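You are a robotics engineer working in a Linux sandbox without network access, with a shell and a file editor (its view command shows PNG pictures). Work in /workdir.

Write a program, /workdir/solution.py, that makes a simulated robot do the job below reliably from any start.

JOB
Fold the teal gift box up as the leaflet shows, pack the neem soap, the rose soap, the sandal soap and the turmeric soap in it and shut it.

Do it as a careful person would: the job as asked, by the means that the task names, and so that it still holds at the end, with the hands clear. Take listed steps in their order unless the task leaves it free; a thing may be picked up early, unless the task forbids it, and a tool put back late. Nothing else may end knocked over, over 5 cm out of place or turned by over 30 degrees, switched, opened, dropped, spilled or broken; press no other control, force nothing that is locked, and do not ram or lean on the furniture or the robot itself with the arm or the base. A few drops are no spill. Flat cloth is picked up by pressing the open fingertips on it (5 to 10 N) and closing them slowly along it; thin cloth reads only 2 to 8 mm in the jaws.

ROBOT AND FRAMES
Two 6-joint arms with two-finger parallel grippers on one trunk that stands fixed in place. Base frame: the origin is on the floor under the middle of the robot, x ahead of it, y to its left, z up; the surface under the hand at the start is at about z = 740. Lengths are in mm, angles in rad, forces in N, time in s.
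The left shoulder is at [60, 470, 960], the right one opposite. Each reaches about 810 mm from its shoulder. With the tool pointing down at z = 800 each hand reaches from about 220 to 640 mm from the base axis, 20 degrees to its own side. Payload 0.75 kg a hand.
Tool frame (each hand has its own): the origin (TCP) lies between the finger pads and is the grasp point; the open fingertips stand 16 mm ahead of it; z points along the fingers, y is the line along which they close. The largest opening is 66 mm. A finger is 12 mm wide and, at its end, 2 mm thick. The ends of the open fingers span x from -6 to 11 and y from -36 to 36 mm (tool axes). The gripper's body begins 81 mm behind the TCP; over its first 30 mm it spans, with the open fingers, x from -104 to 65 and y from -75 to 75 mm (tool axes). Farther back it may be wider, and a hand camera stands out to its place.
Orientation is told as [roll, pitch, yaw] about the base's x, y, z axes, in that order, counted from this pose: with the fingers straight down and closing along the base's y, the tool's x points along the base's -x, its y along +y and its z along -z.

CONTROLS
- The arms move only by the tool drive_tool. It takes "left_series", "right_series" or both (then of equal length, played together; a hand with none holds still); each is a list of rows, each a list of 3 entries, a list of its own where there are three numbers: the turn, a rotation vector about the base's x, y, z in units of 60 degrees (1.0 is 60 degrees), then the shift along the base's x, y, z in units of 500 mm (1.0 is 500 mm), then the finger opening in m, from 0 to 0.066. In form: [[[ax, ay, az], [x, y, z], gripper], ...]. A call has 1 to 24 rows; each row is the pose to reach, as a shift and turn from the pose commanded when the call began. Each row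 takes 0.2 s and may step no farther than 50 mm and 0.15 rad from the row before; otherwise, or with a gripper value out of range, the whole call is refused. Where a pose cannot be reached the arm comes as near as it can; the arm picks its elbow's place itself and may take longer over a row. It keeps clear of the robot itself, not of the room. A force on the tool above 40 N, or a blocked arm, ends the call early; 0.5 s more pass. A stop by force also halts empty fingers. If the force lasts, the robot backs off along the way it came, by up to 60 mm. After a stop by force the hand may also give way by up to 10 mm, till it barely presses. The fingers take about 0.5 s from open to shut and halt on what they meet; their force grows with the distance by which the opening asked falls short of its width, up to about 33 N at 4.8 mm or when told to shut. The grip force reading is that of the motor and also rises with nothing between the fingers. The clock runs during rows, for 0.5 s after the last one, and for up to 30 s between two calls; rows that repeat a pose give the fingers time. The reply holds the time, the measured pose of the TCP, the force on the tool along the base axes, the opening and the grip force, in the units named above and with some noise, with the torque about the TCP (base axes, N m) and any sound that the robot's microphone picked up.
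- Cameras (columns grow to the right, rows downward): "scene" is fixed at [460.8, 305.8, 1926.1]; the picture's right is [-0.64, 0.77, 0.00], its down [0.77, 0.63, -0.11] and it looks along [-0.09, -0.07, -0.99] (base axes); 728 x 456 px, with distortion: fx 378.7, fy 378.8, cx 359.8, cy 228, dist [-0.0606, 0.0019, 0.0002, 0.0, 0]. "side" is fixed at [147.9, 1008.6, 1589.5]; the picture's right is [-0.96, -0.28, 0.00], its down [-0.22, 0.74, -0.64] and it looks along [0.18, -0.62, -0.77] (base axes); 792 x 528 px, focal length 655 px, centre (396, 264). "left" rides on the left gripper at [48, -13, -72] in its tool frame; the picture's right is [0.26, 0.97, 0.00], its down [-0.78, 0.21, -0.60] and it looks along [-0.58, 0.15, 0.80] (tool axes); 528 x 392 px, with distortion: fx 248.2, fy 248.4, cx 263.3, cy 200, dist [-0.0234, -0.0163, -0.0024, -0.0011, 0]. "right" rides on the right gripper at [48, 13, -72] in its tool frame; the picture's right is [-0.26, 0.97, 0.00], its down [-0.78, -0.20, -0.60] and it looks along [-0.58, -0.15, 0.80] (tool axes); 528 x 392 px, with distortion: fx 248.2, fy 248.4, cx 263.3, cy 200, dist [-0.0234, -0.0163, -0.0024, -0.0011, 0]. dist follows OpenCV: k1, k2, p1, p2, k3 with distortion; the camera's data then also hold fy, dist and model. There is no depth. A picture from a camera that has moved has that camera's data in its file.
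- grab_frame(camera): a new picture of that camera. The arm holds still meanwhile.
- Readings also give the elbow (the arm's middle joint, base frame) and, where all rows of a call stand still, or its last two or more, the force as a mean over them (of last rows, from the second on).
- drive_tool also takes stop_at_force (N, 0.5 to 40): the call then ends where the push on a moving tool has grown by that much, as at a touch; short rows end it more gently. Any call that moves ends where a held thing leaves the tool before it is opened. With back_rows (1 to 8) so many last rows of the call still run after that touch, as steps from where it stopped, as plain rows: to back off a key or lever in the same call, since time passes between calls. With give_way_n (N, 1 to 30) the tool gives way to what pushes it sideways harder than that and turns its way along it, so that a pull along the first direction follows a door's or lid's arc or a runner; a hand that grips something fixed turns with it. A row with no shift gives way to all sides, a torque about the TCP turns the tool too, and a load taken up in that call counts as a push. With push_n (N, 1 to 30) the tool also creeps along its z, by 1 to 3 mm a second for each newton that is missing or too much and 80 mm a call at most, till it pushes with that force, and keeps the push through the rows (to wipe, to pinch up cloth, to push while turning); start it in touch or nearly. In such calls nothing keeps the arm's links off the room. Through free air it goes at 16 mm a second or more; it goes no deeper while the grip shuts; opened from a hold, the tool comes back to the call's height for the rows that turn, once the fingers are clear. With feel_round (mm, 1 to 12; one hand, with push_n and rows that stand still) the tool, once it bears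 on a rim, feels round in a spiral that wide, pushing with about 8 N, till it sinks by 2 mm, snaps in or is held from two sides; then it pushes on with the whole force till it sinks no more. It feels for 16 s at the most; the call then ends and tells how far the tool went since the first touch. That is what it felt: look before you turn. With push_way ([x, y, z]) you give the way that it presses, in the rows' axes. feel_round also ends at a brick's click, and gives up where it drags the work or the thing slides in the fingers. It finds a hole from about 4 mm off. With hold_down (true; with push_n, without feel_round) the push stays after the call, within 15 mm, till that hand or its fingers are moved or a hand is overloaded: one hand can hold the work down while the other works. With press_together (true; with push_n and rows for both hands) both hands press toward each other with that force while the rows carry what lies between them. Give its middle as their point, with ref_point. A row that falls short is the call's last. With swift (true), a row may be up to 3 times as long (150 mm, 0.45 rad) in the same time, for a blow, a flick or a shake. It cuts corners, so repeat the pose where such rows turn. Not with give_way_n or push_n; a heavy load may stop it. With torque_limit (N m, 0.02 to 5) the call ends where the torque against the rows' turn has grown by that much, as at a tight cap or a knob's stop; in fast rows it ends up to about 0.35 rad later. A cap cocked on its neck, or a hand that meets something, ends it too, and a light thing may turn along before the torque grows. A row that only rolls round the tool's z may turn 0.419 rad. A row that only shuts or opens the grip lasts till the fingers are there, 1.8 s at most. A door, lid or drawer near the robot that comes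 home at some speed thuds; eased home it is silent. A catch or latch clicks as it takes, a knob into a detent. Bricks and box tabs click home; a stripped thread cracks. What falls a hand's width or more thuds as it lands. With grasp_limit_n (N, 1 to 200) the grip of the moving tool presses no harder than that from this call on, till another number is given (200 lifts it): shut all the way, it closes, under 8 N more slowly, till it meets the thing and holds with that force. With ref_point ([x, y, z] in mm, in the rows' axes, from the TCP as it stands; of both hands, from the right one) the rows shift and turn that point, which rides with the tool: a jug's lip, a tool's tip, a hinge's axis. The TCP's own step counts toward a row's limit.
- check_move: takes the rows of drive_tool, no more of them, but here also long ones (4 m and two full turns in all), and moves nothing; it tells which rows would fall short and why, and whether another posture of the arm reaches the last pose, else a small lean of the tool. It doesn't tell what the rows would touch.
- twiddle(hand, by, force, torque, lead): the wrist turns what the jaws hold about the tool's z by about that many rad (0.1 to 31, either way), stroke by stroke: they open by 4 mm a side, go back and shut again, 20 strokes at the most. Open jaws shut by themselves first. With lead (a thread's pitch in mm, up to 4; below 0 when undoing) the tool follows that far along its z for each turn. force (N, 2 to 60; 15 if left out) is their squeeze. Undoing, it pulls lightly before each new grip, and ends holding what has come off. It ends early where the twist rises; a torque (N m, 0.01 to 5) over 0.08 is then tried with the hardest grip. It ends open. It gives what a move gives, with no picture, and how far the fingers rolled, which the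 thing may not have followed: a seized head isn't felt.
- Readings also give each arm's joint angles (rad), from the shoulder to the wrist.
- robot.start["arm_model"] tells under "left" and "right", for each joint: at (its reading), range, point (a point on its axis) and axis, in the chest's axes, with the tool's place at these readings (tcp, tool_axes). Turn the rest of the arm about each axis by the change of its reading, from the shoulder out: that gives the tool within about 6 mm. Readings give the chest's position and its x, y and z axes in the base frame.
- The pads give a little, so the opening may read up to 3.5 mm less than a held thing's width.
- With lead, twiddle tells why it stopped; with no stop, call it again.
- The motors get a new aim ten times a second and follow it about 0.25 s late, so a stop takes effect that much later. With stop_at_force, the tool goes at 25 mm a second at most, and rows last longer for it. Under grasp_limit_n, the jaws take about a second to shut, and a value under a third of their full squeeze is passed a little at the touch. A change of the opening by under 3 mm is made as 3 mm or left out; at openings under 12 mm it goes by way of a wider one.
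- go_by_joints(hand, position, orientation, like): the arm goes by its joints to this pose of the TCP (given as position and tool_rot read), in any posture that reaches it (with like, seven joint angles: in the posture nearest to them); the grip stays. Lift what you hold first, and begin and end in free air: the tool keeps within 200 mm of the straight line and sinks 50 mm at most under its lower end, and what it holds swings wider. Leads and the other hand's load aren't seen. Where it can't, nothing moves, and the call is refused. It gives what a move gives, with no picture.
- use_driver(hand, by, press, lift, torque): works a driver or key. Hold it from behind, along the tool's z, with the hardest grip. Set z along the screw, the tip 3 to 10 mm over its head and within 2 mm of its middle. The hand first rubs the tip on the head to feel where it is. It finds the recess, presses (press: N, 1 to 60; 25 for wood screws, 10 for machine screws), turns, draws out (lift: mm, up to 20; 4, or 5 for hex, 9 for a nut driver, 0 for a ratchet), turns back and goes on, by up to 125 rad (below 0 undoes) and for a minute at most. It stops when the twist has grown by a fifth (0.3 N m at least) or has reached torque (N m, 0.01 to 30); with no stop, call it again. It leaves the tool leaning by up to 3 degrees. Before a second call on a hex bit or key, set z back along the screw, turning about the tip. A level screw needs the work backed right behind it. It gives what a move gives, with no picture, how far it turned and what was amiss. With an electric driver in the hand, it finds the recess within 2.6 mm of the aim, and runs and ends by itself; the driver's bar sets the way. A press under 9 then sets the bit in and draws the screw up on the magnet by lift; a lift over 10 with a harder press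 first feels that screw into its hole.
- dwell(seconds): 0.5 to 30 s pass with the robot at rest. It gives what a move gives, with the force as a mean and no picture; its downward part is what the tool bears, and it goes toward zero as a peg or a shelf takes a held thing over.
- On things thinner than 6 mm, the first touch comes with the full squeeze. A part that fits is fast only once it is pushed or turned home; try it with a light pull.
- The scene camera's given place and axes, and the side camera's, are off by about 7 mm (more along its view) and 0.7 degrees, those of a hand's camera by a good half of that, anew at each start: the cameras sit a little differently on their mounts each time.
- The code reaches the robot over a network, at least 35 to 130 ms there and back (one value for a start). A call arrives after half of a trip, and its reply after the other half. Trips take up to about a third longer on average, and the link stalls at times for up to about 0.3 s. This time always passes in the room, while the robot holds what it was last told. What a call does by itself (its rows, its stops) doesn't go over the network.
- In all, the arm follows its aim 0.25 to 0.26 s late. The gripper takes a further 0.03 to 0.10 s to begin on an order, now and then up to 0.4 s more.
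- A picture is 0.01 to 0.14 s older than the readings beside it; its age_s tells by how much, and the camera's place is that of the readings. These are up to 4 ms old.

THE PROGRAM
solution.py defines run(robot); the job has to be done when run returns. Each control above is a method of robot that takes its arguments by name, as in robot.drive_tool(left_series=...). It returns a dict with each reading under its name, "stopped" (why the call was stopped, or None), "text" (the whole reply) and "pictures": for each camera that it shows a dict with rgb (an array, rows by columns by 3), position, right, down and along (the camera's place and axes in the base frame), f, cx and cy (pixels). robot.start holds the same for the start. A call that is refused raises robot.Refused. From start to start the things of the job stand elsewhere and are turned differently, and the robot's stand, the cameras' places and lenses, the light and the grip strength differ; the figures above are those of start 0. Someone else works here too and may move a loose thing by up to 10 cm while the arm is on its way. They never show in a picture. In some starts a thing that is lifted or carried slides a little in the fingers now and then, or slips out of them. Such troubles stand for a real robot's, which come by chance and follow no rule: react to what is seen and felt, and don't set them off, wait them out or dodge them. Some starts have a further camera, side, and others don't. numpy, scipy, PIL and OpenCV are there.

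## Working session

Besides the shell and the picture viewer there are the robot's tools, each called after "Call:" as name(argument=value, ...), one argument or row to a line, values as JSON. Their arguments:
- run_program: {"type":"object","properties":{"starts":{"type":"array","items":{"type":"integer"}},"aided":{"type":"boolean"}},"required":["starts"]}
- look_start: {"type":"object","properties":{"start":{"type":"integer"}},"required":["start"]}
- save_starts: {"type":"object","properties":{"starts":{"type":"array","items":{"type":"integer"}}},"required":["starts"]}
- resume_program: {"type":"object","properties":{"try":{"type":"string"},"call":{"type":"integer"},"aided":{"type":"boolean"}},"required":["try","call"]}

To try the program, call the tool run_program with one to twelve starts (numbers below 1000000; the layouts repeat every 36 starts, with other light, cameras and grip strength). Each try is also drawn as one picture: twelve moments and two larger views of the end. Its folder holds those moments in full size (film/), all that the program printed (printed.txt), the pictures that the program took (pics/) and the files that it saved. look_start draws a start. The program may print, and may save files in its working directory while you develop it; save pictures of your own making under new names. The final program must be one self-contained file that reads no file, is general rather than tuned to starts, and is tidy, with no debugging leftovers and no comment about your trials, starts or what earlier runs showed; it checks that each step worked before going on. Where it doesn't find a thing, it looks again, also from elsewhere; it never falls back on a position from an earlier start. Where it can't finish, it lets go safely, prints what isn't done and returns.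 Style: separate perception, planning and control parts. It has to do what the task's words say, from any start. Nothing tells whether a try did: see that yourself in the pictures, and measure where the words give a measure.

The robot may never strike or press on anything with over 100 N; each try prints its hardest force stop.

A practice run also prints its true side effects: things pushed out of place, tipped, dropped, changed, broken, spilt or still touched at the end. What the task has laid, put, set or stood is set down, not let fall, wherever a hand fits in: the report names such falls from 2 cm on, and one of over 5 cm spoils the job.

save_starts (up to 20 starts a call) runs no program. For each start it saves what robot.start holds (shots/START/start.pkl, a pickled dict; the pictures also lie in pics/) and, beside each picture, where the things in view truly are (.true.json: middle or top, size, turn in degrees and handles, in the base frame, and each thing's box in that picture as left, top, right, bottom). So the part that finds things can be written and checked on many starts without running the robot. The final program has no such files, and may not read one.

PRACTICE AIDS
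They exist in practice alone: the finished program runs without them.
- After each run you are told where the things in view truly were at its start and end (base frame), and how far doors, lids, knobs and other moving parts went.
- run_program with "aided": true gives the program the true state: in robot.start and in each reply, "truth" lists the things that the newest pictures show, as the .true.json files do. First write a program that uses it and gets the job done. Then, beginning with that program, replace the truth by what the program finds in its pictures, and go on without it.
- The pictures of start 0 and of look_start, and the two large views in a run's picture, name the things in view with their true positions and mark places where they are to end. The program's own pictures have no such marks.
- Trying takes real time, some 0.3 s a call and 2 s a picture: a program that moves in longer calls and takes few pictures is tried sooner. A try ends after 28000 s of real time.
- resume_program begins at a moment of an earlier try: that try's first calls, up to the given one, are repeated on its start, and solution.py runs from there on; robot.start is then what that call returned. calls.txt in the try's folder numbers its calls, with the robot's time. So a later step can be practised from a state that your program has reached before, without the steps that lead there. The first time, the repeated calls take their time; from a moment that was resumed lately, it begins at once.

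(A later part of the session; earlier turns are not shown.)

```bash
cd /workdir && cat src/c_sight.py src/c_things.py src/c_track.py
```

```text
# ======================================================================================
# Perception: the model of the box is fitted to the outline of the teal in pictures
# ======================================================================================

class Picture:
    """A picture sorted by colour, its lens, and the place that is given for its camera."""

    def __init__(self, camera, data, mount=None):
        self.camera, self.mount = camera, mount
        self.p = vec(*data['position'])
        self.R = Rotation.from_matrix(np.array([data['right'], data['down'], data['along']]).T).as_matrix()
        self.focal, self.middle = vec(data['f'], data.get('fy', data['f'])), vec(data['cx'], data['cy'])
        self.distortion = data.get('dist', np.zeros(5))
        if mount:
            tool = self.R @ mount[1].T
            self.joints = inverse(camera, self.p - tool @ mount[0], tool)
        self.rgb = data['rgb'].astype(np.float32)
        self.teal = self.rgb @ np.float32([-1, 0.5, 0.5])
        self.light, smooth = self.rgb.mean(2), cv2.GaussianBlur(self.rgb, (0, 0), 0.6)
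        self.is_teal = self.teal / (3 * self.light + 30) > 0.09
        self.yellow = smooth @ np.float32([0.7, 0.3, -1])
        warmth = self.yellow / (smooth.sum(2) + 30)
        beige = (self.light > 100) & (warmth > 0.03)
        warmth, light = warmth - np.median(np.r_[warmth[beige], 0.08]), self.light / np.median(np.r_[self.light[beige], 160])
        self.is_table = ((warmth > -0.034) & (light > 0.62)) | ((warmth > -0.012) & (light > 0.42))
        self.is_white = ((warmth < -0.034) & (light > 0.8) | (warmth < -0.018) & (light > 1.2)) & (warmth > -0.13)
        tint = -np.diff(smooth) / (smooth.sum(2, keepdims=True) + 30)   # red over green, green over blue
        self.tint = tint - np.median(np.r_[tint[beige], [[0.04, 0.05]]], 0)
        self.is_plain = self.is_table & (np.linalg.norm(self.tint, axis=2) < 0.06)


class View:
    """A picture with its camera where it truly is. The errors are those of the camera's place
    (mm and mrad along its axes) and, for a hand's camera, of the six joint readings (mrad)."""

    def __init__(self, picture, errors):
        self.picture, p, R = picture, picture.p, picture.R
        if picture.mount:
            tcp, tool = forward(picture.camera, picture.joints + errors[6:] / 1000)
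            p, R = tcp + tool @ picture.mount[0], tool @ picture.mount[1]
        self.p, self.R = p + R @ errors[:3], R @ cv2.Rodrigues(errors[3:6] / 1000)[0]

    def pixels(self, points):
        local = (points - self.p) @ self.R
        x, y = np.moveaxis(local[..., :2] / np.maximum(local[..., 2:], 5), -1, 0)
        k1, k2, p1, p2, k3 = self.picture.distortion
        r2 = np.minimum(x * x + y * y, 2.6)   # beyond the picture's corners the lens model is void
        gain, xy = 1 + r2 * (k1 + r2 * (k2 + r2 * k3)), np.clip(x * y, -1.3, 1.3)
        bent = np.stack([x * gain + 2 * p1 * xy + p2 * (r2 + 2 * np.minimum(x * x, r2)),
                         y * gain + 2 * p2 * xy + p1 * (r2 + 2 * np.minimum(y * y, r2))], -1)
        return np.clip(bent * self.picture.focal + self.picture.middle, -3000, 3000)

    def read(self, layer, pixels):
        """A layer of the picture at a grid of pixels; zero outside."""
        return cv2.remap(layer.astype(np.float32), pixels.astype(np.float32), None, cv2.INTER_LINEAR)

    def sum_over(self, layer, polygons):
        """The sum of a layer over what convex polygons (or the hulls of solids) cover."""
        mask = np.zeros(layer.shape, np.uint8)
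        ends = np.cumsum([len(polygon) for polygon in polygons])[:-1]
        for corners in np.split(np.int32(self.pixels(np.concatenate(polygons)) * 8), ends):
            cv2.fillConvexPoly(mask, cv2.convexHull(corners), 1, shift=3)
        return cv2.mean(layer, mask)[0] * cv2.countNonZero(mask)


def climb(score, start, steps, halvings):
    """Goes uphill along the given steps, which are halved where none of them gains."""
    best, here = score(start), start
    for scale in 0.5 ** np.arange(halvings + 1):
        for _ in range(12):
            before = best
            for step in np.r_[steps, -steps] * scale:
                value = score(here + step)
                if value > best:
                    best, here = value, here + step
            if best == before:
                break
    return here, best


# All unknowns stand in one vector: the pose of the box, its angles, and the errors of the cameras.
POSE, ANGLES = slice(0, 3), slice(3, 17)
ERRORS = {'scene': slice(17, 23), 'left': slice(23, 35), 'right': slice(35, 47)}
UNKNOWNS = np.eye(47)
ANGLE = {name: 3 + i for i, name in enumerate(CREASES)}


def blank_map():
    """Which panel lies at each millimetre of the flat blank (-1: none), counted from (-200, -200)."""
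    labels = np.full((500, 400), -1, np.int32)
    for i, panel in enumerate(PANELS.values()):
        cv2.fillPoly(labels, [np.int32(np.round(panel.outline[:, 1::-1] + 200))], i)
    return labels


def panel_at(points):
    cells = np.clip(np.nan_to_num(points[..., :2]) + 200.5, 0, np.array(BLANK_MAP.shape) - 1).astype(int)
    return BLANK_MAP[cells[..., 0], cells[..., 1]]


def rim_points():
    """Points along the edges of all panels: their panel, place and outward direction in the flat blank."""
    rows = []
    for i, panel in enumerate(PANELS.values()):
        for a, b in zip(panel.outline, np.roll(panel.outline, -1, 0)):
            count, outward = int((np.linalg.norm(b - a) - 4) / 5), np.cross(unit(b - a), UP)
            outward *= -1 if panel_at((a + b) / 2 + 2 * outward) == i else 1
            rows += [(i, a + (b - a) * (k + 1) / (count + 1), outward) for k in range(count)]
    return [np.array(column) for column in zip(*rows)]


BLANK_MAP = blank_map()
RIM_PANEL, RIM_POINT, RIM_OUTWARD = rim_points()
RIM_IS_CUT = panel_at(RIM_POINT + 1.6 * RIM_OUTWARD) < 0
Match = namedtuple('Match', 'rim face target normal contradicted')


class Shape:
    """The panels of the box in the base frame."""

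    def __init__(self, x):
        frames, yaw = panel_frames(dict(zip(CREASES, x[ANGLES]))).values(), turn(UP, x[2])
        self.R = yaw @ np.array([R for R, _ in frames])
        self.t = place(x[POSE], np.array([t for _, t in frames]))

    def polygons(self):
        return [panel.outline @ R.T + t for panel, R, t in zip(PANELS.values(), self.R, self.t)]

    def rim(self, which, face):
        """Rim points on the upper (1) or lower (-1) face of the card."""
        panels = RIM_PANEL[which]
        return np.einsum('nij,nj->ni', self.R[panels], RIM_POINT[which] + np.outer(face * CARD / 2, UP)) + self.t[panels]

    def first_hit(self, eye, points):
        """At what share of the way from the eye to each point the line of sight meets a panel."""
        origin, rays = np.einsum('pji,pj->pi', self.R, eye - self.t)[:, None], (points - eye) @ self.R
        share = (CARD / 2 - origin[..., 2]) / np.where(np.abs(rays[..., 2]) < 1e-6, 1e-6, rays[..., 2])
        hit = panel_at(origin + share[..., None] * rays) == np.arange(len(PANELS))[:, None]
        return np.where(hit & (share > 0), share, np.inf).min(0)

    def match(self, view, reach):
        """Finds, within so many pixels of the rim points in sight, where the teal ends."""
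        R, picture, every = self.R[RIM_PANEL], view.picture, np.arange(len(RIM_PANEL))
        outward, up = np.einsum('nij,nj->ni', R, RIM_OUTWARD), R[:, :, 2]
        face = np.sign(((view.p - self.t[RIM_PANEL]) * up).sum(1) - CARD / 2)
        points = self.rim(every, face)
        rays = points - view.p
        distance = np.linalg.norm(rays, axis=1)
        aside = np.cross(rays, np.cross(up, outward))
        aside *= (np.sign((aside * outward).sum(1)) / (np.linalg.norm(aside, axis=1) + 1e-9))[:, None]
        grain = distance / picture.focal[0]   # mm to a pixel
        bare = np.isinf(self.first_hit(view.p, points + aside * 3 * grain[:, None]))
        cut_shows = RIM_IS_CUT & (-(aside * up).sum(1) * face * CARD > 0.9 * grain)
        rim = np.flatnonzero((bare | cut_shows) & (self.first_hit(view.p, points) > 1 - 2 / distance)
                             & ((aside * outward).sum(1) * 30 > 3 * grain) & (rays @ view.R[:, 2] > 30))
        if not len(rim):
            return Match(rim, face[rim], np.zeros((0, 2)), np.zeros((0, 2)), 0)
        pixels = view.pixels(points[rim])
        tangent = view.pixels(points[rim] + np.cross(up, outward)[rim]) - pixels
        normal = tangent[:, ::-1] * (1, -1) / (np.linalg.norm(tangent, axis=1, keepdims=True) + 1e-9)
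        normal *= np.sign((normal * (view.pixels(points[rim] + aside[rim]) - pixels)).sum(1, keepdims=True))
        steps = np.arange(-reach - 3, reach + 3.1, 0.5)
        across = pixels[:, None] + steps[:, None] * normal[:, None]
        teal, is_teal, is_table = (view.read(layer, across) for layer in (picture.teal, picture.is_teal, picture.is_table))
        drop = teal[:, 4:-8] - teal[:, 8:-4]
        valid = (is_teal[:, 2:-10] > 0.9) & np.where(bare[rim, None], is_table[:, 12:] > 0.9,
                                                     (drop > 0.4 * teal[:, 2:-10]) & (is_teal[:, 12:] > 0.9))
        best = np.argmax(drop * valid * (1 - 0.3 * np.abs(steps[6:-6]) / reach), 1).clip(1, drop.shape[1] - 2)
        rows = np.arange(len(rim))
        before, peak, after = (drop[rows, best + k] for k in (-1, 0, 1))
        found = valid[rows, best] & (peak >= np.maximum(before, after)) & (peak > 6)
        offset = steps[6 + best] + 0.25 * (after - before) / np.maximum(2 * peak - before - after, 1e-3)
        middle = len(steps) // 2
        contradicted = (is_table[:, middle - 6] > 0.9) | (is_teal[:, middle + 6] > 0.9)
        return Match(rim[found], face[rim][found], (pixels + offset[:, None] * normal)[found], normal[found],
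                     int((contradicted & bare[rim]).sum()))


def views_of(pictures, x):
    return [View(picture, x[ERRORS[picture.camera]]) for picture in pictures]


def overlap(pictures):
    """A score for unknowns: the teal that the model covers, less the table that it covers."""
    evidence = [picture.is_teal.astype(np.int8) - picture.is_table for picture in pictures]

    def score(x):
        polygons = Shape(x).polygons()
        return sum(view.sum_over(layer, polygons) for view, layer in zip(views_of(pictures, x), evidence))
    return score


Fit = namedtuple('Fit', 'x doubt agreeing contradicted')


def fit_edges(pictures, x, expected, spread, reaches):
    """Moves the unknowns, each within its spread of what is expected, till the model lies on the edges."""
    free = np.flatnonzero(spread)

    def misses(x):
        shape = Shape(x)
        return np.concatenate([((view.pixels(shape.rim(m.rim, m.face)) - m.target) * m.normal).sum(1)
                               for view, m in zip(views_of(pictures, x), matches)])

    for reach in reaches:
        shape = Shape(x)
        matches = [shape.match(view, reach) for view in views_of(pictures, x)]
        miss = misses(x)
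        slopes = np.array([misses(x + 0.05 * UNKNOWNS[i]) - miss for i in free]).T / 0.05
        step = np.zeros(len(free))
        for scale in (reach, reach / 2, reach / 4, reach / 4):
            weighted = slopes.T / (1 + ((miss + slopes @ step) / scale) ** 2) ** 2
            information = weighted @ slopes + np.diag(spread[free] ** -2.0)
            step = np.linalg.solve(information, (expected - x)[free] / spread[free] ** 2 - weighted @ miss)
        x = x + step @ UNKNOWNS[free]
    doubt = np.sqrt(np.diag(np.linalg.inv(information))) @ UNKNOWNS[free]
    return Fit(x, doubt, int((np.abs(misses(x)) < 1).sum()), sum(m.contradicted for m in matches))


# A grid over the table, for maps of it.
CELL = 4.0
GRID = np.stack(np.meshgrid(np.arange(100, 860, CELL), np.arange(-620, 620, CELL), [TABLE], indexing='ij'), -1)[:, :, 0]


def cells(points):
    """The cells of the grid that lie nearest to points."""
    return np.clip(np.round((points[..., :2] - GRID[0, 0, :2]) / CELL), 0, np.array(GRID.shape[:2]) - 1).astype(int)


def from_above(view, layer, height=0.0):
    """A layer of the picture, laid over the grid."""
    points = GRID + UP * height
    return view.read(layer, view.pixels(points)) * ((points - view.p) @ view.R[:, 2] > 30)


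def patches(mask, least_area):
    """The grid points of each patch of a map, the largest first."""
    _, labels, stats, _ = cv2.connectedComponentsWithStats(np.uint8(mask))
    areas = stats[1:, cv2.CC_STAT_AREA] * CELL ** 2
    return [GRID[labels == i + 1] for i in np.argsort(-areas) if areas[i] >= least_area]


POSE_STEPS = UNKNOWNS[POSE] * vec(24, 24, 6)[:, None]


def search_table(pictures, x):
    """The unknowns with the box at the few places on the table where it fits best."""
    score, middle, tries = overlap(pictures), footprint(dict(zip(CREASES, x[ANGLES]))).mean(0), [x]
    for view in views_of(pictures, x):
        for patch in patches(from_above(view, view.picture.is_teal) > 0.5, 4000)[:2]:
            tries += [np.r_[(patch.mean(0) - turn(UP, yaw) @ middle)[:2], yaw, x[3:]] for yaw in range(-130, 220, 15)]
    found = []
    for start in sorted(tries, key=score, reverse=True):
        if len(found) < 4 and all(np.abs((start - other)[POSE] * (1, 1, 2)).max() > 60 for other in found):
            found.append(climb(score, start, POSE_STEPS, 3)[0])
    return found


# ---- The tray, the soaps and the room

def find_tray(views):
    """The pose of the tray, which is less red than the table and has a bright rim; and how well it shows."""
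    rim = along_outline(rectangle(*TRAY[:2] - 5), 14)
    outward = np.sign(rim) * (np.abs(rim) > TRAY / 2 - 3) * (1, 1, 0)
    rim, outward = (points[np.abs(outward).sum(1) == 1] for points in (rim, outward))

    def score(poses):
        total = 0
        for view in views:
            def at(layer, out, height):
                return view.read(layer, view.pixels(place(poses, rim + outward * out + UP * height)))

            picture = view.picture
            plain = at(picture.is_plain, 10, 0) * at(picture.is_plain, -10, TRAY_FLOOR)
            step = at(picture.tint[..., 0], 10, 0) - at(picture.tint[..., 0], -10, TRAY_FLOOR)
            total += (np.clip(step / 0.015, -1, 1) * plain).mean(1)
        return total / len(views)

    poses = block(np.arange(290, 740, 14), np.arange(-500, 60, 14), np.arange(0, 180, 10))
    for spacing in (4, 1.5, 0):
        scores = np.concatenate([score(part) for part in np.array_split(poses, len(poses) // 5000 + 1)])
        poses = poses[np.argmax(scores)] + block(*[np.arange(-3, 4)] * 3) * spacing * vec(1, 1, 0.6)
    return poses[0], scores.max()


# In the order of packing: each soap's hue, as a direction in the plane of tints, and the breadth of that.
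SOAP_HUES = {'neem soap': (140, 25), 'rose soap': (-35, 30), 'sandal soap': (35, 20), 'turmeric soap': (76, 18)}
LABEL = 43.0


def soap_colour(picture, name):
    hue, breadth = SOAP_HUES[name]
    red, yellow = np.moveaxis(picture.tint, -1, 0)
    near = np.abs(np.degrees(np.arctan2(yellow, red)) - hue) < breadth
    return np.clip((np.hypot(red, yellow) - 0.04) / 0.05, 0, 1) * near * (picture.light > 25)


def find_soap(views, name, floor):
    """The pose of a soap that lies so high over the table, and the share of its colour that shows."""
    colours = [soap_colour(view.picture, name) for view in views]
    evidence = [colour - 0.35 for colour in colours]
    solid = np.r_[rectangle(*SOAP[:2], floor), rectangle(*SOAP[:2], floor + SOAP[2])]
    label = rectangle(LABEL, SOAP[1], floor + SOAP[2])

    def coloured(pose, layers):
        return vec(*(view.sum_over(layer, [place(pose, solid)]) - view.sum_over(layer, [place(pose, label)])
                     for view, layer in zip(views, layers)))

    def score(pose):
        return coloured(pose, evidence).sum()

    above = sum(from_above(view, colour, floor + SOAP[2]) for view, colour in zip(views, colours))
    above = cv2.GaussianBlur(above, (0, 0), 30 / CELL) * (GRID[..., 0] > PLATFORM_FRONT)
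    middle = GRID[np.unravel_index(np.argmax(above), above.shape)][:2]
    tries = [np.r_[middle + turn(UP, yaw)[:2, 0] * along, yaw] for yaw in range(0, 180, 15) for along in (-25, 0, 25)]
    pose = max((climb(score, start, np.diag([8.0, 8, 8]), 4) for start in sorted(tries, key=score)[-3:]),
               key=lambda result: result[1])[0]
    return pose, coloured(pose, colours) / (coloured(pose, [np.ones_like(colour) for colour in colours]) + 5)


class Room:
    """The near and the right edge of the table, and the leaflet's stand, as seen from above."""

    def __init__(self, view):
        picture, xs, ys = view.picture, GRID[:, 0, 0], GRID[0, :, 1]
        seen = from_above(view, np.ones_like(picture.light)) > 0.99
        yellow = from_above(view, np.where(picture.is_teal, 30, picture.yellow.clip(0, 60)))

        def edge(places, strip, axis, before):
            profile = (yellow * seen * strip).sum(axis) / ((seen * strip).sum(axis) + 1e-3)
            enough = (seen * strip).sum(axis) > 8
            rise = (profile[3:] - profile[:-3]) * enough[:-3] * (places[3:] < before)
            return places[np.argmax(rise) + 2] if rise.max() > 0.2 * np.median(profile[enough]) else places[enough][0]

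        self.near = edge(xs, (ys > -250) & (ys < 500), 1, 330)
        self.right = edge(ys, ((xs > 260) & (xs < 620))[:, None], 0, -150)
        paper = (from_above(view, picture.is_white) > 0.5) & (xs > 340)[:, None] & (ys > 200)
        paper = cv2.morphologyEx(np.uint8(paper), cv2.MORPH_OPEN, np.ones((3, 3)))
        free = np.ones(seen.shape, np.uint8)
        for patch in patches(paper, 3000)[:1]:
            cv2.fillConvexPoly(free, cv2.convexHull(np.int32(cells(patch)[:, ::-1])), 0)
        self.from_stand = cv2.distanceTransform(free, cv2.DIST_L2, 5).clip(0, 100) * CELL

    def off_stand(self, points):
        return self.from_stand[tuple(np.moveaxis(cells(points), -1, 0))]

    def on_table(self, points):
        return np.minimum(points[..., 0] - self.near, points[..., 1] - self.right)


# ---- Keeping track

CAMERAS = ('scene', 'left', 'right')
CAMERA_SPREAD = np.r_[8, 8, 8, 10, 10, 10, [3, 3, 3, 5, 5, 5, 15, 15, 15, 50, 50, 50] * 2]
AIMING_STEPS = np.r_[UNKNOWNS[ERRORS['scene']][3:] * 8, UNKNOWNS[ERRORS['left']][9:] * 40, UNKNOWNS[ERRORS['right']][9:] * 40]


class Box:
    def __init__(self):
        self.pose, self.angles = vec(350, 150, 0), dict.fromkeys(CREASES, 0.0)

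    def middle(self):
        edges = footprint(self.angles)
        return place(self.pose, (edges.min(0) + edges.max(0)) / 2)


def tool_axes(readings, side):
    return Rotation.from_euler('xyz', readings[side + '_tool_rot']).as_matrix() @ FINGERS_DOWN


def merit(fit):
    return fit.agreeing - fit.contradicted


def is_sound(fit):
    return fit.agreeing > 40 and fit.contradicted < 0.25 * fit.agreeing


class Eyes:
    """Takes the pictures, and keeps what they tell of the box and of the cameras' errors."""

    def __init__(self, robot):
        self.robot, self.box, self.errors, self.mounts = robot, Box(), np.zeros(len(CAMERA_SPREAD)), {}
        for side in SHOULDER:
            camera, tool = Picture(side, robot.start['pictures'][side]), tool_axes(robot.start, side)
            self.mounts[side] = tool.T @ (camera.p - robot.start[side + '_position']), tool.T @ camera.R

    def shoot(self, *cameras):
        return [Picture(camera, self.robot.grab_frame(camera=camera)['pictures'][camera], self.mounts.get(camera))
                for camera in cameras]

    def unknowns(self, angles=()):
        return np.r_[self.box.pose, list({**self.box.angles, **dict(angles)}.values()), self.errors]

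    def views(self, pictures):
        return views_of(pictures, self.unknowns())

    def joint_errors(self, side):
        return self.unknowns()[ERRORS[side]][6:] / 1000

    def adopt(self, fit):
        """Takes a fit over if it agrees with the pictures."""
        if is_sound(fit):
            self.box.pose, self.box.angles = fit.x[POSE].copy(), dict(zip(CREASES, fit.x[ANGLES]))
            self.errors = fit.x[ANGLES.stop:]
        return is_sound(fit)

    def calibrate(self, pictures, search=False):
        """Finds the flat blank and, from its outline, how far the cameras and the joints' readings are off."""
        def refine(x):
            x = climb(overlap(pictures), x, np.r_[POSE_STEPS / 2, AIMING_STEPS], 2)[0]
            spread = np.r_[50, 50, 10, np.zeros(len(CREASES)), CAMERA_SPREAD]
            return fit_edges(pictures, x, x * (np.arange(len(x)) < ANGLES.stop), spread, (16, 12, 8, 5, 3, 2, 2))

        starts = search_table(pictures, self.unknowns()) if search else [self.unknowns()]
        return self.adopt(max(map(refine, starts), key=merit))

    def locate(self, pictures, guesses):
        """Finds the box, whose angles are as before but for one of the guesses."""
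        covered = overlap(pictures)

        def refine(guess, start):
            loose = UNKNOWNS[[ANGLE[name] for name in guess]]
            x = climb(covered, start, POSE_STEPS / 2, 2)[0]
            x = climb(lambda x: covered(x) - 1.5 * np.abs(x - start)[ANGLES].sum(), x, np.r_[POSE_STEPS / 3, loose * 16], 2)[0]
            spread = np.r_[20, 20, 5, np.full(len(CREASES), 1.5), 0 * self.errors] + 8 * loose.sum(0)
            return fit_edges(pictures, x, x, spread, (5, 3, 2, 2))

        fits = [refine(guess, self.unknowns(guess)) for guess in guesses]
        if not any(map(is_sound, fits)):
            fits = [refine(guess, start) for guess in guesses for start in search_table(pictures, self.unknowns(guess))]
        return self.adopt(max(fits, key=merit))

    def box_is_in_place(self, pictures):
        x = self.unknowns()
        fit = fit_edges(pictures, x, x, np.r_[3, 3, 1, np.zeros(len(x) - 3)], (3, 2))
        return fit.contradicted < 12 + 0.3 * fit.agreeing
```

```bash
cd /workdir && cat src/d_plan.py
```

```text
# ======================================================================================
# Planning: the hands' ways in the frame of the box, and where box and tray should lie
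# ======================================================================================

class Lever:
    """Folds a panel that lies on the table with one hand: one finger (the heel) presses the card
    behind the crease, and the hand tips over it while the other (the toe) pushes the panel."""
    PRESS, TILT = 17.0, 45.0

    def __init__(self, name, along, flip):
        panel = PANELS[name]
        self.outward, self.flip = panel.outward, flip
        self.axis = np.cross(panel.outward, UP)
        setback = 6.5 if name == 'inner wall' else 0.0   # it bends at the far side of the wall's top
        self.hinge = panel.hinge * (1, 1, 0) + self.axis * along - panel.outward * setback
        self.depth = depth(name) + setback
        self.close = 9.0 if setback else 12.0

    def way(self, behind, tilt, gap, height=None):
        """The heel so far behind the crease: pressing, or at a height over the card."""
        R = turn(self.axis, tilt) @ axes(-UP, self.flip * self.outward)
        heel = self.hinge - self.outward * (behind + TIP_THICKNESS) + UP * (CARD + (-0.5 if height is None else height))
        return tips_at(heel, R, gap, -self.flip * (gap / 2 + TIP_THICKNESS), -UP * self.PRESS * (height is None))

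    def keys(self):
        return [self.way(self.close, tilt, gap) for tilt, gap in ((0, WIDEST), (25, 60), (47, 50))] + [self.way(38, self.TILT, 10)]

    def gap(self, behind, tilt, angle):
        """The opening at which the toe has the panel at an angle."""
        e, ahead = behind + TIP_THICKNESS, angle - tilt
        on_edge = (e * cos(tilt) + self.depth * cos(ahead) + CARD / 2 * sin(ahead) - TIP_THICKNESS
                   - 0.098 * (self.depth * sin(ahead) - e * sin(tilt)))
        if ahead <= 70:
            return on_edge
        return max(on_edge, (e * sin(angle) + CARD / 2 * (1 - cos(angle))) / sin(ahead) - TIP_THICKNESS)

    def carried_to(self, behind, tilt, start, share=1.0):
        """The panel's angle where its edge stays on one spot of the toe."""
        height = self.depth * sin(start) + share * (behind + TIP_THICKNESS) * sin(tilt)
        return tilt + np.degrees(np.arcsin(min(height / self.depth, sin(75))))

    def prising(self, behind, first_tilt, width):
        """Lifts the edge of a flat panel, which is squeezed between the fingers at this width."""
        actual = width - self.depth + 1
        return [self.way(behind, tilt, width + self.gap(actual, tilt, self.carried_to(actual, tilt, 0))
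                         - self.gap(actual, 0, 0)).opened(20)
                for tilt in np.r_[first_tilt + vec(0.7, 1.7, 3), np.linspace(5, 47, 15)]]

    def bending(self, behind, start, goal):
        """Takes a panel whose edge is off the table as far towards the goal as one stroke can."""
        goal = min(goal, 88 + self.TILT + np.degrees(np.arcsin(behind * cos(self.TILT) / self.depth)))
        stroke = [(tilt, min(self.carried_to(behind, tilt, start - 2, 0.85), goal))
                  for tilt in np.linspace(0, self.TILT, 10)]
        if stroke[-1][1] - self.TILT > 40:
            stroke += [(self.TILT, angle) for angle in np.linspace(stroke[-1][1], goal, 6)[1:]]
        return [self.way(behind, tilt, self.gap(behind, tilt, angle)) for tilt, angle in stroke]


def grip_on(name, angles, u, v, approach, flip, gap=0.0):
    """The way that pinches a panel at (u, v), the fingers pointing along approach, as in the flat blank."""
    R, t = panel_frames(angles)[name]
    return tips_at(R @ vec(u, v, CARD / 2) + t, R @ axes(approach, flip * UP), gap)


APPROACH = 40.0


def with_approach(ways):
    return [ways[0].backed(APPROACH), *ways]


def sign(name):
    return 1 if name.startswith('left') else -1


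def ear_ways(name, angles, flip, stops):
    s, panel = sign(name), PANELS[name]
    u = panel.hinge[0] + panel.outward[0] * 37
    return [grip_on(name, {**angles, name: stop}, u, s * 126, -s * Y, flip) for stop in stops]


def holding_way(u, v, lean, flip):
    """Shut fingers press the card down, the hand leaning so far towards the lid."""
    return tips_at(vec(u, v, CARD - 0.5), axes(vec(-sin(lean), 0, -cos(lean)), flip * X), 0, push=-16 * UP, lowest=True)


def wall_raising_ways(angles, flip):
    """Lifts the front wall by the inner wall, which stands on it, and eases it half way back."""
    start, top = angles['front wall'], 52.0

    def way(wall, hand):
        bent = {**angles, 'front wall': wall, 'inner wall': angles['inner wall'] + hand - (wall - start)}
        return grip_on('inner wall', bent, -144.7, 0, X, flip)

    hand = min(0.6 * (top - start), 115 - start - angles['wall top'] - angles['inner wall'])
    return ([way(start + (top - start) * t, hand * t) for t in np.linspace(0, 1, 9)],
            [way(wall, hand) for wall in np.linspace(top, 0.45 * top, 5)[1:]])


class Roller:
    """Open jaws astride the front wall: the outer finger stands it up, the inner one tucks the inner wall in."""
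    TILT = 38.0

    def __init__(self, flip):
        self.flip = flip

    def way(self, inward, height, tilt, gap):
        """The outer fingertip so far inward of the front wall's crease, and so high."""
        R = axes(vec(sin(tilt), 0, -cos(tilt)), -self.flip * X)
        return tips_at(PANELS['front wall'].hinge + vec(inward, 0, height), R, gap, self.flip * gap / 2)

    def behind_wall(self, wall):
        return self.way(-56 * cos(wall) - 10, max(4, 40 * sin(wall) - 10), 12, WIDEST)

    def standing(self, wall):
        arc = [self.way(-40 * cos(a) - 1.4, 40 * sin(a) - 1.4 * cos(a), 25, WIDEST) for a in np.linspace(wall + 8, 90, 8)]
        return ([self.behind_wall(wall).shifted(X * 16)] + arc
                + [self.way(1, 40, 25, WIDEST), self.way(1, 40, self.TILT, WIDEST)])

    def astride(self, inward, height, tilt):
        """The inner fingertip at a place, and the outer finger on the upright front wall."""
        gap = (inward + 1) / cos(tilt) if tilt > 0 else (inward + 1) * cos(tilt) - (48.7 - height) * sin(tilt)
        return self.way(inward - gap * cos(tilt), height - gap * sin(tilt), tilt, gap)

    def tucking(self):
        """The inner fingertip goes round the inner wall's crease."""
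        ways = []
        for angle in (-35, -15, 0, 15, 30, 45, 58, 68):
            inward, height = 7.5 + 39 * cos(angle), 48.5 - 39 * sin(angle)
            ways.append(self.astride(inward, height, max(-10, np.degrees(np.arctan2(height - 40, inward)))))
        return ways

    def keys(self):
        return [self.behind_wall(18), self.way(1, 40, self.TILT, WIDEST), self.way(1, 14, 0, 8)]


def seating_way(flip):
    """The fingertips on top of the front wall."""
    return tips_at(vec(-60, 0, 52.5), axes(-UP, flip * Y), 20, push=-18 * UP)


# Where the soaps go (u, v), and how far off their middle they are held so that the fingers miss the ears.
SOAP_PLACES = [(-16, 41, 0), (-16, -41, 0), (34, 41, -15), (34, -41, 15)]
SOAP_GRIP_DEPTH = 12.0


def soap_way(point, yaw, flip, gap):
    """Fingers down across a soap whose underside's middle is at the point, its length along yaw."""
    return tips_at(point + UP * (SOAP[2] - SOAP_GRIP_DEPTH), axes(-UP, flip * turn(UP, yaw) @ Y), gap)


def picking_way(soap, along):
    """The right hand's grip on a soap, so far off its middle along the tool's x."""
    ways = [soap_way(vec(*soap[:2], TABLE + TRAY_FLOOR), soap[2], flip, 56) for flip in FLIPS]
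    way = min(ways, key=lambda way: abs(inverse('right', way.p, way.R)[5]))
    return way.shifted(way.R[:, 0] * along)


def is_packed(soap, box_pose):
    """Whether a soap lies in the box and leaves room for the wings and the flap."""
    return outside(place(soap, rectangle(*SOAP[:2])), np.r_[place(box_pose, 6 * X)[:2], box_pose[2]], vec(118, 186)).max() < 0


def lid_raising_ways(angles, flip):
    """Lifts lid and back wall by the flap, and eases them back."""
    flap = angles['flap']
    start, top, rest = vec(angles['back wall'], angles['lid'], flap), vec(68, 6, flap - 16), vec(36, 1, flap - 4)
    ways = [grip_on('flap', {**angles, 'back wall': wall, 'lid': lid, 'flap': flap}, 254, 0, -X, flip)
            for wall, lid, flap in np.r_[np.linspace(start, top, 11), np.linspace(top, rest, 5)[1:]]]
    return ways[:11], ways[11:]


def front_holding_way():
    """Shut fingers press on top of the front wall, leaning away from the lid."""
    return tips_at(vec(-63, 0, 51), axes(unit(X - UP), -Y), 0, push=-10 * UP, lowest=True)


def outer_face(name, wall, lid, angle, u, v):
    """A point on the outside of the lid, a wing or the flap, and the normal there."""
    R, t = panel_frames({**dict.fromkeys(CREASES, 0.0), name: angle, 'back wall': wall, 'lid': lid})[name]
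    return R @ vec(u, v, 0) + t, -R[:, 2]


def corner_lead(R, normal):
    """How far a fingertip's corner stands out towards a face, in the normal's direction."""
    return normal * TIP_WIDTH / 2 * abs(R[:, 0] @ normal)


def lid_pushing_way(wall, lid, wing=0.0, inward=40.0):
    """One finger pushes the lid (its side on the edge, later its tip on the face), the other tucks the left wing in."""
    inner, normal = outer_face('lid', wall, lid, 0, 196, 60)
    outer, wing_normal = outer_face('left wing', wall, lid, wing, 196, 125)
    across, back = unit(outer - inner), vec(-sin(15), 0, -cos(15))
    R = axes(back - across * (back @ across), -across)
    inner, outer = inner + corner_lead(R, normal), outer + corner_lead(R, wing_normal)
    under_edge = X * 41.5 * sin(max(0, 96 - wall - lid))
    return tips_at((inner + outer) / 2 + under_edge - Y * inward, R, (outer - inner) @ across)


FLAP_PUSH = -60.0   # where along the flap it is pushed


def flap_pushing_way(lid, flap):
    """The jaws astride the flap's crease: one finger on the lid, the other on the flap."""
    on_lid = outer_face('lid', 90, lid, 0, 215, FLAP_PUSH)[0]
    on_flap = outer_face('flap', 90, lid, flap, 260, FLAP_PUSH)[0]
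    across = unit(on_lid - on_flap)
    return tips_at((on_lid + on_flap) / 2, axes(np.cross(Y, across), across), np.linalg.norm(on_lid - on_flap))


def lid_lowering_ways(wall, lid):
    """Stands the back wall up, pushes the left wing in, and takes the wings down between the sides."""
    keys = [(wall, lid, 0, 55), (90, 24, 0, 0), (90, 24, 96, 0), (90, 61, 96, 0), (90, 61, 0, 0)]
    stops = [keys[0]] + [stop for a, b in zip(keys, keys[1:]) for stop in np.linspace(a, b, 8)[1:]]
    ways = [lid_pushing_way(*stop) for stop in stops]
    return [ways[0].shifted(X * 38)] + ways


def backing_ways():
    """From the lid to behind the back wall, where open fingers keep it upright and the box from sliding."""
    R = axes(vec(-sin(48), 0, -cos(48)), -Y)
    behind = tips_at(PANELS['back wall'].hinge + vec(CARD / 2, FLAP_PUSH, 35) + corner_lead(R, X), R, 50)
    return [lid_pushing_way(90, 61, 0, 0).shifted(vec(80, 0, 20)), behind.shifted(vec(45, 0, 40)), behind.shifted(X * 16), behind]


def flap_reaching_ways():
    """From the top of the front wall to the flap's crease."""
    clear, on_flap = front_holding_way().shifted(UP * 3), flap_tucking_ways()[0]
    return [clear, clear.backed(90), on_flap.shifted(UP * 45), on_flap.shifted(UP * 20), on_flap]


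def flap_tucking_ways():
    """Bends the flap in, takes it down behind the inner wall, leaves it there and presses the lid home."""
    keys = [(63, 50), (63, 110), (79, 108), (80, 40), (92, 10)]
    return [flap_pushing_way(*keys[0])] + [flap_pushing_way(*stop) for a, b in zip(keys, keys[1:])
                                           for stop in np.linspace(a, b, 6)[1:]]


def box_pushing_way(flip):
    """Open fingers against the front wall."""
    R = axes(vec(sin(35), 0, -cos(35)), flip * Y)
    return tips_at(vec(-68, 0, 28) - corner_lead(R, X), R, WIDEST)


def viewing_way(x, y, height, heading, lean):
    """The open hand at a place over the table, its camera looking along the heading."""
    ahead = turn(UP, heading) @ X
    return Way(vec(x, y, TABLE + height), axes(ahead * sin(lean) - UP * cos(lean), np.cross(UP, ahead)), WIDEST)


def watching_way(x, y, height, target):
    """The open hand at a place, its camera seeing the target through the gap between the fingers."""
    dx, dy = target[:2] - (x, y)
    slant = np.degrees(np.arctan2(np.hypot(dx, dy) + 48, height + 72))
    return viewing_way(x, y, height, np.degrees(np.arctan2(dy, dx)), np.clip(slant - 58, -22, 20))


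def calibrating_ways(side):
    """Views of the blank in the middle of the table, from postures that tell the joints' errors apart."""
    s = sign(side)
    return [viewing_way(x, s * y, 100, s * heading, lean) for x, y, heading, lean in (
        (300, 220, -90, 25), (300, 140, -120, -20), (300, -100, -120, 25), (240, -40, 0, 25),
        (480, 60, 60, -20), (480, 140, -150, -20))]


Option = namedtuple('Option', 'side ways choice farthest', defaults=[900.0])   # one manner of doing a step
FLIPS = (1, -1)   # the two ways round of a pair of fingers


def lever_options(name, side):
    reach = {'side': 35, 'wall': 15, 'wing': 12, 'flap': 40}[name[-4:]]
    levers = [Lever(name, along, flip) for along in (-reach, 0, reach) for flip in FLIPS]
    return [Option(side, lever.keys(), lever, 500) for lever in levers]


def ear_options(name, angles, side):
    stops = np.linspace(np.clip(angles[name], -12, 0), 152, 5)
    return [Option(side, with_approach(ear_ways(name, angles, flip, stops)), flip) for flip in FLIPS]


def holding_options(side, u, lean):
    places = (0,) if 0 < u < 60 else (-30, 0, 30)
    return [Option(side, [holding_way(u, v, lean, flip)], None) for flip in FLIPS for v in places]


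def outside(points, pose, size):
    """How far points lie outside a rectangle at a pose (or at many, one to each row of points)."""
    pose = np.asarray(pose, float)
    local = (points - place(pose, np.zeros((1, 3)))) @ turn(UP, pose[..., 2])
    return (np.abs(local[..., :2]) - size[:2] / 2).max(-1)


class Planner:
    """Judges steps by the joint travel and the room that they leave to spare, and finds places for them."""
    AMPLE = 0.18

    def __init__(self, room):
        self.room = room

    def comfort(self, option, poses):
        poses = np.atleast_2d(poses)
        worst, roll = np.full(len(poses), 1.0), None
        for way in option.ways:
            p, R = place(poses, way.p), turn(UP, poses[:, 2]) @ way.R
            q = inverse(option.side, p, R)
            hand = p[:, None] + hand_points(max(way.gap, 30)) @ np.swapaxes(R, 1, 2)
            off_platform = np.maximum(hand[..., 0] - PLATFORM_FRONT, hand[..., 2] - PLATFORM_TOP)
            spare = [np.minimum(off_platform, self.room.off_stand(hand)).min(1) + 3,
                     option.farthest - np.linalg.norm((p - SHOULDER[option.side])[:, :2], axis=1)]
            if way.push.any():
                spare.append(self.room.on_table(p) - way.gap / 2)
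            worst = np.minimum.reduce([worst, joint_margin(q), np.nan_to_num(q[:, 4] - 0.22), np.min(spare, 0) / 120])
            if roll is not None:   # the wrist cannot pass the end of its roll
                worst[np.abs(q[:, 5] - roll) > np.pi] = -1
            roll = q[:, 5]
        return worst

    def choose(self, options, pose, enough):
        """The easiest of the options with the box where it is, or None."""
        ease = [self.comfort(option, pose)[0] for option in options]
        return options[int(np.argmax(ease))] if max(ease) >= enough else None

    def clearance(self, poses, angles, trays):
        """Of the box at these poses, from trays, leaflet, the robot's platform and the table's edges."""
        poses, edges = np.atleast_2d(poses), footprint(angles)
        points = place(poses, edges)
        high = points[:, edges[:, 2] > PLATFORM_UNDERSIDE - TABLE - 8, 0]
        spare = [self.room.off_stand(points).min(1) - 10, self.room.on_table(poses) - 50,
                 high.min(1, initial=999) - PLATFORM_FRONT]
        return np.min(spare + [outside(points, tray, TRAY).min(1) for tray in trays], 0)

    def box_place(self, steps, angles, trays, usual, turnable=True):
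        """A pose near the usual one at which each step has an easy option, and nothing is in the way."""
        yaws = usual[2] + (np.arange(-40, 41, 5) if turnable else np.zeros(1))
        poses = block(np.arange(270, 461, 10), np.arange(-110, 331, 10), yaws)
        clear = self.clearance(poses, angles, trays)
        keep = clear >= min(12, clear.max())
        poses, clear = poses[keep], clear[keep]
        ease = np.min([np.max([self.comfort(option, poses) for option in options], 0) for options in steps], 0)
        away = np.linalg.norm((poses - usual) * (1, 1, 3), axis=1)
        return poses[np.argmax(1500 * np.minimum(ease, self.AMPLE) + 3 * np.minimum(clear, 25) - away)]

    def carrying(self, box, goal, trays):
        """A grip on a standing wall, and the poses through which it takes the box towards the goal."""
        angles, grips = box.angles, []
        for flip in (1, -1):
            for wall in ('left side', 'right side'):
                if angles[wall] > 55:
                    grips += [grip_on(wall, angles, u, sign(wall) * 127.5, -sign(wall) * Y, flip) for u in (-32, 0, 32)]
        t = np.linspace(0, 1, 13)
        early, late = np.minimum(2 * t, 1), np.maximum(2 * t - 1, 0)
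        paths = [box.pose + (goal - box.pose) * np.c_[shift, shift, spin]
                 for shift, spin in ((t, t), (early, t), (t, late), (t, early), (late, t))]
        path = max(paths, key=lambda poses: min(8, self.clearance(poses[1:], angles, trays).min()))
        options = [Option(side, [grip, grip.backed(APPROACH)], None) for side in SHOULDER for grip in grips]
        ease = np.array([np.minimum.accumulate(self.comfort(option, path)) for option in options])
        for option, row in zip(options, ease):   # the wrist cannot pass the end of its roll on the way
            ways = [option.ways[0].placed(pose) for pose in path]
            roll = inverse(option.side, np.array([w.p for w in ways]), np.array([w.R for w in ways]))[:, 5]
            row[1:][np.cumsum(np.abs(np.diff(roll)) > 2) > 0] = -1
        count = int((ease.max(0) >= 0.05).sum())
        if count < 2:
            raise Unfinished('no hand can move the box')
        return options[int(np.argmax(ease[:, count - 1]))], path[:count]

    def tray_place(self, tray, boxes, room, farthest):
        """A place near the tray's, within the right arm's reach, that leaves room for boxes (pose, angles)."""
        poses = block(np.arange(310, 721, 10), np.arange(-480, 0, 10), [tray[2]])
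        poses = poses[(self.room.on_table(poses) >= 70) & (np.linalg.norm(poses[:, :2] - SHOULDER['right'][:2], axis=1) < farthest)]
        clear = outside(np.concatenate([place(pose, footprint(angles)) for pose, angles in boxes]), poses, TRAY).min(1)
        return poses[np.argmax(20 * np.minimum(clear, room) - np.linalg.norm(poses - tray, axis=1))]


def free_spot(tray, soaps):
    """The offset from the tray's middle, as small as may be, at which a finger has room between the soaps."""
    offsets = block(np.arange(-60, 61, 3), np.arange(-60, 61, 3), [0])
    room = np.min([outside(offsets + tray, soap, SOAP) for soap in soaps] + [np.full(len(offsets), 25)], 0)
    return offsets[np.argmax(np.minimum(room, 14) * 8 + room - 0.3 * np.linalg.norm(offsets, axis=1))]


def tray_way(pose, yaw_of_hand):
    """Shut fingers press on the middle of the tray, leaning outwards as far as the reach demands."""
    outward = (vec(*pose[:2], 0) - SHOULDER['right']) * (1, 1, 0)
    lean = np.interp(np.linalg.norm(outward), (540, 690), (0, 36))
    R = axes(unit(outward) * sin(lean) - UP * cos(lean), turn(UP, yaw_of_hand) @ Y)
    return tips_at(vec(*pose[:2], TABLE + TRAY_FLOOR - 0.5), R, 0, push=-8 * UP, lowest=True)
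```

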